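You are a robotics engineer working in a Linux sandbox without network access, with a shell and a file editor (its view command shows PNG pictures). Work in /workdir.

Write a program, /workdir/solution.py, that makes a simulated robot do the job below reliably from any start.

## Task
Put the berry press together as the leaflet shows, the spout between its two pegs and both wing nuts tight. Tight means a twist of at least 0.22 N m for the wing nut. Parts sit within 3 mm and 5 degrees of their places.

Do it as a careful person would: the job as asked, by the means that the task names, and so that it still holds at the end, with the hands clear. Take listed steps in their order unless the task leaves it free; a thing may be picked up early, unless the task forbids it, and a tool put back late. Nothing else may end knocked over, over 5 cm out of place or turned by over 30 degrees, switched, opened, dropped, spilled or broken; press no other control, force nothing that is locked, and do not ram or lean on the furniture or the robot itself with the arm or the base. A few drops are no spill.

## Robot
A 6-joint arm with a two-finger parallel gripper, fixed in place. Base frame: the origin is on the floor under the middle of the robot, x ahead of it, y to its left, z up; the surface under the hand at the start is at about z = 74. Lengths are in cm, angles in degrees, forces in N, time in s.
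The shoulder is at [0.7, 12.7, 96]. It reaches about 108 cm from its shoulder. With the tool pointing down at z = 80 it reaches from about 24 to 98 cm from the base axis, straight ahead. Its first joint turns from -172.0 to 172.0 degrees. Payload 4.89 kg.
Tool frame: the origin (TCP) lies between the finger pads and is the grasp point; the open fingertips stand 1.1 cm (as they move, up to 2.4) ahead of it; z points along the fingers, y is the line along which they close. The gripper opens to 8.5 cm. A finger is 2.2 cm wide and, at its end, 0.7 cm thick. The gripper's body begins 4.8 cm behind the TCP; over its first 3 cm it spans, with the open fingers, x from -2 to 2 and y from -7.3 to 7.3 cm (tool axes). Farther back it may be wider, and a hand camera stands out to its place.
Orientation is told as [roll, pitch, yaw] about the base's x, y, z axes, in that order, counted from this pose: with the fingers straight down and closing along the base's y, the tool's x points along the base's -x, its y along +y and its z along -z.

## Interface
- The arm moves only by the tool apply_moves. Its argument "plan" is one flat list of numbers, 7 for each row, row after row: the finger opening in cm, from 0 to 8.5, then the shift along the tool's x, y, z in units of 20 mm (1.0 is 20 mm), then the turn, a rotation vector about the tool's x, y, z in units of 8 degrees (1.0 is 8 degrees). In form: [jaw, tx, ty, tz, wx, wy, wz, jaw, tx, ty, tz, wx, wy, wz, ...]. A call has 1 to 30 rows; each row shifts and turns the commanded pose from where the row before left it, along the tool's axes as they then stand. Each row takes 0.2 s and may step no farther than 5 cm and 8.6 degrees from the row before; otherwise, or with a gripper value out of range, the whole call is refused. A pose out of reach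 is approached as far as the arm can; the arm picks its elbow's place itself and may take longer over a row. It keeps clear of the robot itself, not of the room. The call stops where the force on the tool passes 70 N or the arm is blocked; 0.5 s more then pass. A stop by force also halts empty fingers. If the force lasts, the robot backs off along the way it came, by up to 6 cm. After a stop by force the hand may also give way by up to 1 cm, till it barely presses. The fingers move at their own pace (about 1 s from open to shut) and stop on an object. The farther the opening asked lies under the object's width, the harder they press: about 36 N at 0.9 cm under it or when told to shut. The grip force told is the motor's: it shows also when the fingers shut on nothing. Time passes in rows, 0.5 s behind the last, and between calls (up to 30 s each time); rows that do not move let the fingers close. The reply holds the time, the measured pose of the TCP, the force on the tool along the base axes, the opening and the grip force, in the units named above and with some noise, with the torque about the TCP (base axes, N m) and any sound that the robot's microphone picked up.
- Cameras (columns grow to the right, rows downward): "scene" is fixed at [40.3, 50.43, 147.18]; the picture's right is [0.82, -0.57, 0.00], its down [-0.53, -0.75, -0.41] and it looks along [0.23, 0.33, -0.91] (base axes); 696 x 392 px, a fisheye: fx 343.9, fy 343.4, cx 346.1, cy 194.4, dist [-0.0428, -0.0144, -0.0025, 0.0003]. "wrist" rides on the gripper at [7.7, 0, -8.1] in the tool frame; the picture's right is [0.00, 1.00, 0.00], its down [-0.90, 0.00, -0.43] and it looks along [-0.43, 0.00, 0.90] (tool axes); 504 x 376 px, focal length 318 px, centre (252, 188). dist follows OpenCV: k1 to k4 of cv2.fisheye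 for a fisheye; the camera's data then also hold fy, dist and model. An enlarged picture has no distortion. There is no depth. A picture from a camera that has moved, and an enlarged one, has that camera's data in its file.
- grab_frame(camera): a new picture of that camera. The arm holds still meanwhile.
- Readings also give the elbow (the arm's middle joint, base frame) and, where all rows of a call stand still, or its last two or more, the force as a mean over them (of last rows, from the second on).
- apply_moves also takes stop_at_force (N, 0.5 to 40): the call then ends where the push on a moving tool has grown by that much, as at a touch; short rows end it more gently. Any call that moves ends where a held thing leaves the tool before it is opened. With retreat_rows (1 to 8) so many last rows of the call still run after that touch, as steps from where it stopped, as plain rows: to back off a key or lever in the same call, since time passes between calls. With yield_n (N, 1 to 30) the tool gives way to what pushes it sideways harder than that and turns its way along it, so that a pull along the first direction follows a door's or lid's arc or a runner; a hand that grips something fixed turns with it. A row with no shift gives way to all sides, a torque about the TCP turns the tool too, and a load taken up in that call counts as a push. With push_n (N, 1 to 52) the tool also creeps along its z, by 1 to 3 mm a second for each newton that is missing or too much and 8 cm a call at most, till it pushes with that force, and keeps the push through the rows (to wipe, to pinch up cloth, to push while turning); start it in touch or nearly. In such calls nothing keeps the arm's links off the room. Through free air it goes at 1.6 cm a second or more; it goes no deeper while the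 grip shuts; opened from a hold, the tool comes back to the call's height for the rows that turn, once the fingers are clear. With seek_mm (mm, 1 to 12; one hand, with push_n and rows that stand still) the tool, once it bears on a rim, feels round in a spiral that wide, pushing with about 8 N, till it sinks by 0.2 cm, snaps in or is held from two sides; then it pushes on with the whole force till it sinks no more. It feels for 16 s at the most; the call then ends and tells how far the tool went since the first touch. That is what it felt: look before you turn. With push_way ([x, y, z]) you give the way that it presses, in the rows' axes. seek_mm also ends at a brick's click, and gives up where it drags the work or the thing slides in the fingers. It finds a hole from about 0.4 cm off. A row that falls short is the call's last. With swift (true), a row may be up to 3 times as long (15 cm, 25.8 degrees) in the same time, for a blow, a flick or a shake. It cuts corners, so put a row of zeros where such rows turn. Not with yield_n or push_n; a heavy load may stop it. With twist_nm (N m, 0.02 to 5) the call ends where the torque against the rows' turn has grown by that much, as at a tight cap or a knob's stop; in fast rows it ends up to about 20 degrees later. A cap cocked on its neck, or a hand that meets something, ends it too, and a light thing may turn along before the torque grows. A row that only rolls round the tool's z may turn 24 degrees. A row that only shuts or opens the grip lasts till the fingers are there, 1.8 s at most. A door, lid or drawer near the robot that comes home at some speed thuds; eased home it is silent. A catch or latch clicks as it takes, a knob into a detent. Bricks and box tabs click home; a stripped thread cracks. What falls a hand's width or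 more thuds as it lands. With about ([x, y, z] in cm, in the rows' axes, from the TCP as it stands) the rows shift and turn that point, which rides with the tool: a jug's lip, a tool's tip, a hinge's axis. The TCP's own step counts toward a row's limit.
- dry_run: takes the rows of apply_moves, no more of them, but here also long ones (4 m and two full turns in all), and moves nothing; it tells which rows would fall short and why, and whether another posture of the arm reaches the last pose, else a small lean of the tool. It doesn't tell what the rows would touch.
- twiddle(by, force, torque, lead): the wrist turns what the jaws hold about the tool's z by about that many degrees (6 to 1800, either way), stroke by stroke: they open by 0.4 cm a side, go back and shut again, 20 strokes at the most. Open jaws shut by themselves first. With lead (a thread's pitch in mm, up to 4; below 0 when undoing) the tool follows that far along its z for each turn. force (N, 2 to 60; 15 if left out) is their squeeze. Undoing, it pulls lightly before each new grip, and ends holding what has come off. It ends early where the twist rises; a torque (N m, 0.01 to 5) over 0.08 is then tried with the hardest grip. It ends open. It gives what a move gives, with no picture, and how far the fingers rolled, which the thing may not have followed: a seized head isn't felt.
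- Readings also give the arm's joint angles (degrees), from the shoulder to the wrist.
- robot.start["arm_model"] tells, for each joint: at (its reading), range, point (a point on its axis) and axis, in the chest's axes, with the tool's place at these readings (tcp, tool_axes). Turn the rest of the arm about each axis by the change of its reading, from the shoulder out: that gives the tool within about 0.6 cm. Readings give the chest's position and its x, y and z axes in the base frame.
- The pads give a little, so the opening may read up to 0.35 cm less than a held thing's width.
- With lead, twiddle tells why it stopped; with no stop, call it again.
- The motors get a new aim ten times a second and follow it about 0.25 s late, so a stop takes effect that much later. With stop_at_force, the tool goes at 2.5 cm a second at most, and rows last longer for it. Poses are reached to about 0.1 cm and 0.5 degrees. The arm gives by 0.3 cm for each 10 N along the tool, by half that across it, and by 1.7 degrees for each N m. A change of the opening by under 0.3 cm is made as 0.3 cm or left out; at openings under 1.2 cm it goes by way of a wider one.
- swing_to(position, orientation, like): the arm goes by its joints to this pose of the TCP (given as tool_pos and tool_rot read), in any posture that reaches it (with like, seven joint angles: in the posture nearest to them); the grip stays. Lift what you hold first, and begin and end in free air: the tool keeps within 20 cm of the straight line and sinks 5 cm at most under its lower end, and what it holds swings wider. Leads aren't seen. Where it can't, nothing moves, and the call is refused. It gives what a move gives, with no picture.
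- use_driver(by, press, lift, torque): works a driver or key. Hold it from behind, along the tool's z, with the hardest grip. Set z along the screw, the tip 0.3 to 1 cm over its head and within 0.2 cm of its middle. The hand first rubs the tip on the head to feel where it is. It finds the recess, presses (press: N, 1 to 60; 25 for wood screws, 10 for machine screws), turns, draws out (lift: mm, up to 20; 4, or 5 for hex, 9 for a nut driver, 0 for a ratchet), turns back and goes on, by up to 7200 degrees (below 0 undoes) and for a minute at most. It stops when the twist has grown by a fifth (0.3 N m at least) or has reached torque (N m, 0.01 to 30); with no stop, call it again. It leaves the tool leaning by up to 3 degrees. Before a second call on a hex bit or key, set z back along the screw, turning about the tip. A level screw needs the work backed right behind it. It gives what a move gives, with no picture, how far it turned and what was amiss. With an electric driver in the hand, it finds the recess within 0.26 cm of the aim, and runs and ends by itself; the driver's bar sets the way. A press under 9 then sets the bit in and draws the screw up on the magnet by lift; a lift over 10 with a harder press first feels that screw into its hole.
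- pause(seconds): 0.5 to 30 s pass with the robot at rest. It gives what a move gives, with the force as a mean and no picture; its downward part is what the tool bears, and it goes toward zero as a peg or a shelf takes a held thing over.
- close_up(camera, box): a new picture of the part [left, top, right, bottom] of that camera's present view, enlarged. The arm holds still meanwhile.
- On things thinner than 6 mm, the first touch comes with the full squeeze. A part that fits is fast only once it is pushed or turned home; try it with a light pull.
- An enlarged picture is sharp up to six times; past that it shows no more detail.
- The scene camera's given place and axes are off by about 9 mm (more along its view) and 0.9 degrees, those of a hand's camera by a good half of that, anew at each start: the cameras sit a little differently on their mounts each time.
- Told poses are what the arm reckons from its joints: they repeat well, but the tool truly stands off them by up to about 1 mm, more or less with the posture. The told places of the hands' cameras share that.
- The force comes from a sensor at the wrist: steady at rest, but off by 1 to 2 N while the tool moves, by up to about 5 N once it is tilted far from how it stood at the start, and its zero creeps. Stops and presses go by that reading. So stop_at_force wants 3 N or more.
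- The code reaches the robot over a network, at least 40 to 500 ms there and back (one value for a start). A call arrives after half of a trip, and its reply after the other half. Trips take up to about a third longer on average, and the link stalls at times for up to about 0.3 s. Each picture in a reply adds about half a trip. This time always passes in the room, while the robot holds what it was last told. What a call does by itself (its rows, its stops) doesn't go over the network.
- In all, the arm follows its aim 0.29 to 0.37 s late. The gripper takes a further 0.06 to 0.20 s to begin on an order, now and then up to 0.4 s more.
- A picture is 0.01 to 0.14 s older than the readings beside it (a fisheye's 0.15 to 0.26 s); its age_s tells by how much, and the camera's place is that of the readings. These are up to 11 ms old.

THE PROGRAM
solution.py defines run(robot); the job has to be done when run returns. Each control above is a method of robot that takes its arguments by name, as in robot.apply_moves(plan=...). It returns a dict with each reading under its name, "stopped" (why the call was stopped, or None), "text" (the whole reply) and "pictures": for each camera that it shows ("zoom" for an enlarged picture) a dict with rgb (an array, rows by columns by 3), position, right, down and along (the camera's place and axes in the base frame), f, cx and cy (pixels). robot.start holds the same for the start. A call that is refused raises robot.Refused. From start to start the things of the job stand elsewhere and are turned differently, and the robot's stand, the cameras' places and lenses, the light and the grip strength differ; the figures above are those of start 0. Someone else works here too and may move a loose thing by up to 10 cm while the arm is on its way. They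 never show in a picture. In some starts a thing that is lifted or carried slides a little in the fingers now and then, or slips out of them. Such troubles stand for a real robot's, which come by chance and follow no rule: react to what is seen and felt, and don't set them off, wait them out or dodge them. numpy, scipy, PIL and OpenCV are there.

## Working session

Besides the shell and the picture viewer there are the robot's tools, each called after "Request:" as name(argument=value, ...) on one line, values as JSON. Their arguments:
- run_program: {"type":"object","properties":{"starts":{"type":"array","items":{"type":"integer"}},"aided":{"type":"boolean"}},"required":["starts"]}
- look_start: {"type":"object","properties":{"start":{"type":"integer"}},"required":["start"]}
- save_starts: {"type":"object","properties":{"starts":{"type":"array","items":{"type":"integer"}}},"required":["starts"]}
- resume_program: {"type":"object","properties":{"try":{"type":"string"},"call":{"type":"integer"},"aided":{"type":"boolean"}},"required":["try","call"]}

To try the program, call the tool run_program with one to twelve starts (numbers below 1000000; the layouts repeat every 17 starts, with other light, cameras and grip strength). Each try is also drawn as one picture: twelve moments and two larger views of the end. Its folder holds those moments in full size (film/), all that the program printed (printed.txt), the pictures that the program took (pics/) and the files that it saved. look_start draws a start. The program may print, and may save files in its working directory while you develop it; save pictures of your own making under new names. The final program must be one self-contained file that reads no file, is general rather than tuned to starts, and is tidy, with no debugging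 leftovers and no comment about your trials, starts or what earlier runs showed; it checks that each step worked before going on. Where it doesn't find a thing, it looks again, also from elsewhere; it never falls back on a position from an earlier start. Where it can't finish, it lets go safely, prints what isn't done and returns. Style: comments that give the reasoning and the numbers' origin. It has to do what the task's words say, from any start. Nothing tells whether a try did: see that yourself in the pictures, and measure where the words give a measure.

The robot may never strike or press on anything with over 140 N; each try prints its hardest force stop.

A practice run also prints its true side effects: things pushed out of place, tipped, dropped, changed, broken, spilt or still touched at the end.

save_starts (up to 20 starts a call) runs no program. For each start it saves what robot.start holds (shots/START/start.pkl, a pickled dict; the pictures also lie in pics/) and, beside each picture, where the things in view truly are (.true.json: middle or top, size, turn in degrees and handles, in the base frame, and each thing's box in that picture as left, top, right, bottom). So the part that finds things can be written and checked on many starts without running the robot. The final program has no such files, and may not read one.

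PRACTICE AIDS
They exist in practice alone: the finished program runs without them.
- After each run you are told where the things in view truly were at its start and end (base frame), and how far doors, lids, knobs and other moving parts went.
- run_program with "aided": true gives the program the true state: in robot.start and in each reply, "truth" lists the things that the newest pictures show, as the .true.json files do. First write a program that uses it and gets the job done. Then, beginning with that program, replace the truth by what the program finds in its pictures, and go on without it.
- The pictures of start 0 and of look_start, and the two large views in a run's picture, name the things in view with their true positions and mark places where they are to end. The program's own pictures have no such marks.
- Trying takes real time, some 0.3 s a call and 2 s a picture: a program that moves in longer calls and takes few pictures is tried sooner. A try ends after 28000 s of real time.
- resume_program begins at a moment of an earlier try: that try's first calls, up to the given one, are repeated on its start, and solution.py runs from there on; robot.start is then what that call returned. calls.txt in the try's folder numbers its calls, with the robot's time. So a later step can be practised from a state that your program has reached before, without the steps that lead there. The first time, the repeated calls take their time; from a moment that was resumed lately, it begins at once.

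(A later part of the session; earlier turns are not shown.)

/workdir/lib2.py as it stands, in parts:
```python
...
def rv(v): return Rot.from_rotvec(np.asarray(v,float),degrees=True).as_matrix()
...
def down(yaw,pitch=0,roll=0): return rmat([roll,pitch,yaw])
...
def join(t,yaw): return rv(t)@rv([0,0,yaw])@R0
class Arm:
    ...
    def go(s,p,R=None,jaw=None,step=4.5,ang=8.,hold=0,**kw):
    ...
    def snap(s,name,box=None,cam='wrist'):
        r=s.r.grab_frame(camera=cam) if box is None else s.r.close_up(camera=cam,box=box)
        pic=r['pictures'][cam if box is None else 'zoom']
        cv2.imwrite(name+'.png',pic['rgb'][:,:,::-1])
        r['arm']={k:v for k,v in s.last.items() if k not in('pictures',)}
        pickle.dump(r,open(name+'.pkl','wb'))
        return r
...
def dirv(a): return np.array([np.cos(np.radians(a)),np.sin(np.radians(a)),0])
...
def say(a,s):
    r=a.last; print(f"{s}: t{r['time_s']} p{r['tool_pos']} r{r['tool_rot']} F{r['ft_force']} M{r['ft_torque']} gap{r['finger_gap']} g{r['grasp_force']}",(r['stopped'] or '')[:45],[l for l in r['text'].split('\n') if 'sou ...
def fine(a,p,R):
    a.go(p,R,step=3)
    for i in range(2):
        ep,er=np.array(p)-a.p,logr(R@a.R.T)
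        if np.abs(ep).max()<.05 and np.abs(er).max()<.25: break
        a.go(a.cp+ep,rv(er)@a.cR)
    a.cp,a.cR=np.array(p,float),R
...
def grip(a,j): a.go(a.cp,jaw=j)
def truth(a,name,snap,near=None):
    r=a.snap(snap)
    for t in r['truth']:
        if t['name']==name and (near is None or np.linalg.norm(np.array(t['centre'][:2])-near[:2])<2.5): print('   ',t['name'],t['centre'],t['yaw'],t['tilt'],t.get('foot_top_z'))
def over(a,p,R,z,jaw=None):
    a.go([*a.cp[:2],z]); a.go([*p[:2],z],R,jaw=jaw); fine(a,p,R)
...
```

View /workdir/tmp/m1.png

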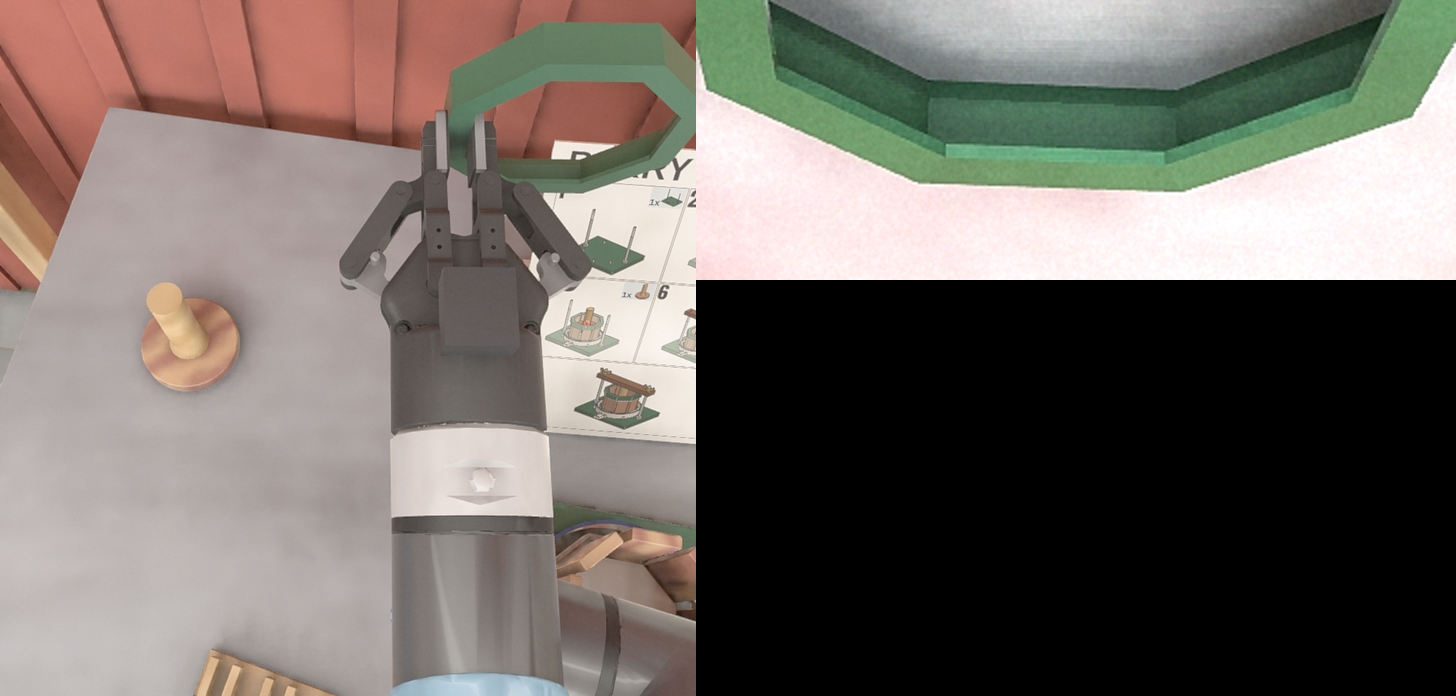

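```bash
cd /workdir; cat >> lib2.py <<'E'
def st(a,r=None):
    r=r or a.last; o=[]
    for t in r['truth']:
        d=rv([0,0,-Bw])@(np.array(t['centre'])-B); k=np.degrees(np.arctan2(d[1],d[0]))
        if np.hypot(*d[:2])>12: continue
        if 'stave'==t['name'][-5:]: o.append(f"{k:.0f}:{np.hypot(*d[:2])-5.7:.2f}/{t['tilt']}"+(f" z{d[2]}" if d[2]!=82.5 else ''))
        elif 'base' not in t['name']: o.append(f"{t['name'][-4:]}({d[0]:.2f},{d[1]:.2f},{d[2]:.1f} w{t['yaw']:.0f} t{t['tilt']})")
    print('     ',' '.join(sorted(o)))
E
cat lib2.py > solution.py; cat >> solution.py <<'E'
def run(robot):
    a=Arm(robot)
    H=np.array([52.485,67.548,0]);Hw=-125.52
    k=-90
    over(a,H+dirv(Hw+k)*6+Z*80,down(Hw+k+90+180),104,2.6); fine(a,H+dirv(Hw+k)*6+Z*77.8,a.cR); grip(a,0); say(a,'hoop')
    a.go(a.cp+Z*3,step=1,hold=3); a.go([*a.cp[:2],102]); truth(a,'basket hoop','h0')
    over(a,B+dirv(Bw-90)*6+Z*93,down(Bw+180),102); st(a,a.snap('h1'))
    for i in range(12):
        a.go([*a.cp[:2],92-i*.2],hold=2); say(a,'step'); st(a)
        if a.last['ft_force'][2]>8: break
    a.snap('h2')
    grip(a,1.6); say(a,'open'); st(a); grip(a,2.0); st(a)
E
```

```text
(no output)
```

Request:
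resume_program(try="008_start0", call=156, aided=true)

```text
start 0: the program ran to its end; ended at 331 s after 24 calls; force stops 0; side effects: none; picture: runs/012_start0/film.png
truly, at the start (base frame, cm): juice pan middle [73.4, 20.1, 75.4], turned -43.0 degrees; press stave middle [22.8, 50.7, 80.3], turned 36.0 degrees; press stave middle [25.8, 46.7, 80.3], turned 36.0 degrees; press stave middle [28.8, 42.7, 80.3], turned 36.0 degrees; press stave middle [31.8, 38.6, 80.3], turned 36.0 degrees; press stave middle [28.3, 54.7, 80.3], turned 36.0 degrees; press stave middle [31.3, 50.7, 80.3], turned 36.0 degrees; press stave middle [34.2, 46.7, 80.3], turned 36.0 degrees; press stave middle [37.2, 42.7, 80.3], turned 36.0 degrees; basket hoop middle [52.4, 67.5, 75.1], turned -126.0 degrees; press ram middle [42.1, 84.0, 80.0], turned 45.0 degrees; press beam middle [92.5, 17.3, 75.1], turned 43.0 degrees; wing nut middle [64.5, -2.7, 75.2], turned 135.0 degrees; wing nut middle [90.7, 5.1, 75.2], turned 18.0 degrees; berry press base middle [58.7, 39.6, 84.8], turned -45.0 degrees; stave holder middle [30.0, 46.7, 75.4], turned -54.0 degrees
truly, at the end (base frame, cm): juice pan middle [57.4, 38.3, 78.0], turned -45.0 degrees; press stave middle [54.7, 35.5, 82.5], turned -45.0 degrees; press stave middle [58.7, 33.9, 82.5], turned 0.0 degrees; press stave middle [64.4, 39.6, 82.5], turned -90.0 degrees; press stave middle [55.0, 43.4, 82.5], turned -135.0 degrees; press stave middle [53.2, 39.6, 82.5], turned 90.0 degrees; press stave middle [58.7, 45.2, 82.5], turned 180.0 degrees; press stave middle [62.8, 43.6, 82.5], turned -45.0 degrees; press stave middle [62.8, 35.5, 82.5], turned 45.0 degrees; basket hoop middle [59.2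, 39.1, 88.3], turned -45.0 degrees; press ram middle [42.1, 84.0, 80.0], turned 45.0 degrees; press beam middle [92.5, 17.3, 75.1], turned 43.0 degrees; wing nut middle [64.5, -2.7, 75.2], turned 135.0 degrees; wing nut middle [90.7, 5.1, 75.2], turned 18.0 degrees; berry press base middle [58.7, 39.6, 84.8], turned -45.0 degrees; stave holder middle [30.0, 46.7, 75.4], turned -54.0 degrees
-0.6, -1.9] M[0.0, 0.17, 0.03] gap1.27 g36.1  
       pan(-0.01,-1.86,78.0 w-45 t0) -0:0.09/0 -135:0.02/0 -45:0.01/0 -89:0.05/0 135:-0.01/0 179:0.03/0 45:-0.02/0 89:0.01/0 hoop(-0.00,-0.02,89.3 w-45 t0)
step: t316.3 p[54.48, 35.35, 91.8] r[-0.1, 0.0, 135.3] F[0.5, -0.6, -1.4] M[-0.01, 0.13, 0.02] gap1.27 g35.9  
       pan(-0.01,-1.86,78.0 w-45 t0) -0:0.09/0 -135:0.02/0 -45:0.01/0 -89:0.05/0 135:-0.01/0 179:0.03/0 45:-0.02/0 89:0.01/0 hoop(-0.00,-0.02,89.1 w-45 t0)
step: t317.8 p[54.48, 35.33, 91.64] r[-0.2, 0.0, 135.3] F[0.6, -0.6, -1.3] M[-0.01, 0.11, 0.01] gap1.27 g35.6  
       pan(-0.01,-1.86,78.0 w-45 t0) -0:0.09/0 -135:0.02/0 -45:0.01/0 -89:0.05/0 135:-0.01/0 179:0.03/0 45:-0.02/0 89:0.01/0 hoop(0.07,-0.09,89.0 w-45 t0)
step: t319.4 p[54.48, 35.32, 91.51] r[-0.4, -0.1, 135.2] F[0.9, -1.1, 1.9] M[0.1, 0.03, -0.01] gap1.27 g35.4  
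       pan(-0.01,-1.86,78.0 w-45 t0) -0:0.09/0 -135:0.02/0 -45:0.01/0 -89:0.05/0 135:-0.01/0 179:0.03/0 45:-0.02/0 89:0.01/0 hoop(0.14,-0.02,88.9 w-45 t0)
step: t321.0 p[54.5, 35.29, 91.35] r[-0.4, -0.1, 135.2] F[0.4, -1.9, 3.4] M[0.16, -0.02, -0.03] gap1.27 g36.3  
       pan(-0.01,-1.86,78.0 w-45 t0) -0:0.09/0 -135:0.02/0 -180:-0.04/1 -45:0.01/0 -89:0.05/0 135:-0.01/0 45:-0.02/0 89:0.01/0 hoop(0.14,-0.02,88.8 w-45 t1)
step: t322.6 p[54.49, 35.27, 91.25] r[-0.4, 0.0, 135.2] F[1.0, -2.8, 4.7] M[0.14, -0.03, -0.03] gap1.27 g35.3  
       pan(-0.01,-1.86,78.0 w-45 t0) -0:0.09/0 -135:0.02/0 -180:-0.04/1 -45:0.01/0 -89:0.05/0 135:-0.01/0 45:-0.02/0 89:0.01/0 hoop(0.14,-0.02,88.8 w-45 t1)
step: t324.2 p[54.5, 35.27, 91.1] r[-0.4, -0.1, 135.2] F[0.9, -3.1, 5.9] M[0.19, 0.12, -0.02] gap1.27 g35.9  
       pan(-0.01,-1.86,78.0 w-45 t0) -0:0.09/0 -135:0.02/0 -45:0.01/0 -89:0.05/0 135:-0.01/0 179:-0.11/1 45:-0.02/0 89:0.01/0 hoop(0.14,-0.02,88.7 w-45 t2)
step: t325.8 p[54.48, 35.23, 90.96] r[-0.5, -0.1, 135.2] F[1.0, -3.8, 8.2] M[0.16, 0.04, -0.01] gap1.27 g35.6  
       pan(-0.01,-1.86,78.0 w-45 t0) -0:0.09/0 -135:0.02/0 -45:0.01/0 -90:-0.02/0 135:-0.01/0 179:-0.11/2 45:-0.02/0 89:0.01/0 hoop(0.14,-0.02,88.6 w-45 t2)
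open: t329.0 p[54.48, 35.22, 90.95] r[-0.5, -0.1, 135.2] F[0.4, -0.4, 0.1] M[0.04, 0.04, 0.02] gap1.64 g0.1  
       pan(-0.01,-1.86,78.0 w-45 t0) -0:0.09/0 -135:-0.18/2 -45:0.01/0 -89:0.05/0 135:-0.11/2 179:-0.39/4 45:-0.02/0 89:0.01/0 hoop(0.70,-0.02,88.3 w-45 t4)
       pan(-0.01,-1.86,78.0 w-45 t0) -0:0.09/0 -135:-0.18/2 -45:0.01/0 -89:0.05/0 135:-0.11/2 179:-0.39/4 45:-0.02/0 89:0.01/0 hoop(0.70,-0.02,88.3 w-45 t4)
```

```bash
cd /workdir; cut -c1-190 runs/012_start0/printed.txt | head -14
```

```text
hoop: t301.2 p[47.64, 71.05, 77.79] r[-0.2, 0.0, 54.4] F[-0.9, -1.0, 3.8] M[-0.1, 0.27, 0.02] gap1.27 g35.3  
    basket hoop [52.4, 67.4, 99.4] -126.0 0 [98.2, 100.6]
       pan(-0.01,-1.86,78.0 w-45 t0) -0:0.09/0 -135:0.02/0 -45:0.01/0 -89:0.05/0 135:-0.01/0 179:0.03/0 45:-0.02/0 89:0.01/0 hoop(-0.00,-0.02,90.4 w-45 t0)
step: t314.7 p[54.48, 35.34, 92.0] r[-0.1, 0.0, 135.3] F[0.8, -0.6, -1.9] M[0.0, 0.17, 0.03] gap1.27 g36.1  
       pan(-0.01,-1.86,78.0 w-45 t0) -0:0.09/0 -135:0.02/0 -45:0.01/0 -89:0.05/0 135:-0.01/0 179:0.03/0 45:-0.02/0 89:0.01/0 hoop(-0.00,-0.02,89.3 w-45 t0)
step: t316.3 p[54.48, 35.35, 91.8] r[-0.1, 0.0, 135.3] F[0.5, -0.6, -1.4] M[-0.01, 0.13, 0.02] gap1.27 g35.9  
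       pan(-0.01,-1.86,78.0 w-45 t0) -0:0.09/0 -135:0.02/0 -45:0.01/0 -89:0.05/0 135:-0.01/0 179:0.03/0 45:-0.02/0 89:0.01/0 hoop(-0.00,-0.02,89.1 w-45 t0)
step: t317.8 p[54.48, 35.33, 91.64] r[-0.2, 0.0, 135.3] F[0.6, -0.6, -1.3] M[-0.01, 0.11, 0.01] gap1.27 g35.6  
       pan(-0.01,-1.86,78.0 w-45 t0) -0:0.09/0 -135:0.02/0 -45:0.01/0 -89:0.05/0 135:-0.01/0 179:0.03/0 45:-0.02/0 89:0.01/0 hoop(0.07,-0.09,89.0 w-45 t0)
step: t319.4 p[54.48, 35.32, 91.51] r[-0.4, -0.1, 135.2] F[0.9, -1.1, 1.9] M[0.1, 0.03, -0.01] gap1.27 g35.4  
       pan(-0.01,-1.86,78.0 w-45 t0) -0:0.09/0 -135:0.02/0 -45:0.01/0 -89:0.05/0 135:-0.01/0 179:0.03/0 45:-0.02/0 89:0.01/0 hoop(0.14,-0.02,88.9 w-45 t0)
step: t321.0 p[54.5, 35.29, 91.35] r[-0.4, -0.1, 135.2] F[0.4, -1.9, 3.4] M[0.16, -0.02, -0.03] gap1.27 g36.3  
       pan(-0.01,-1.86,78.0 w-45 t0) -0:0.09/0 -135:0.02/0 -180:-0.04/1 -45:0.01/0 -89:0.05/0 135:-0.01/0 45:-0.02/0 89:0.01/0 hoop(0.14,-0.02,88.8 w-45 t1)
step: t322.6 p[54.49, 35.27, 91.25] r[-0.4, 0.0, 135.2] F[1.0, -2.8, 4.7] M[0.14, -0.03, -0.03] gap1.27 g35.3  
```

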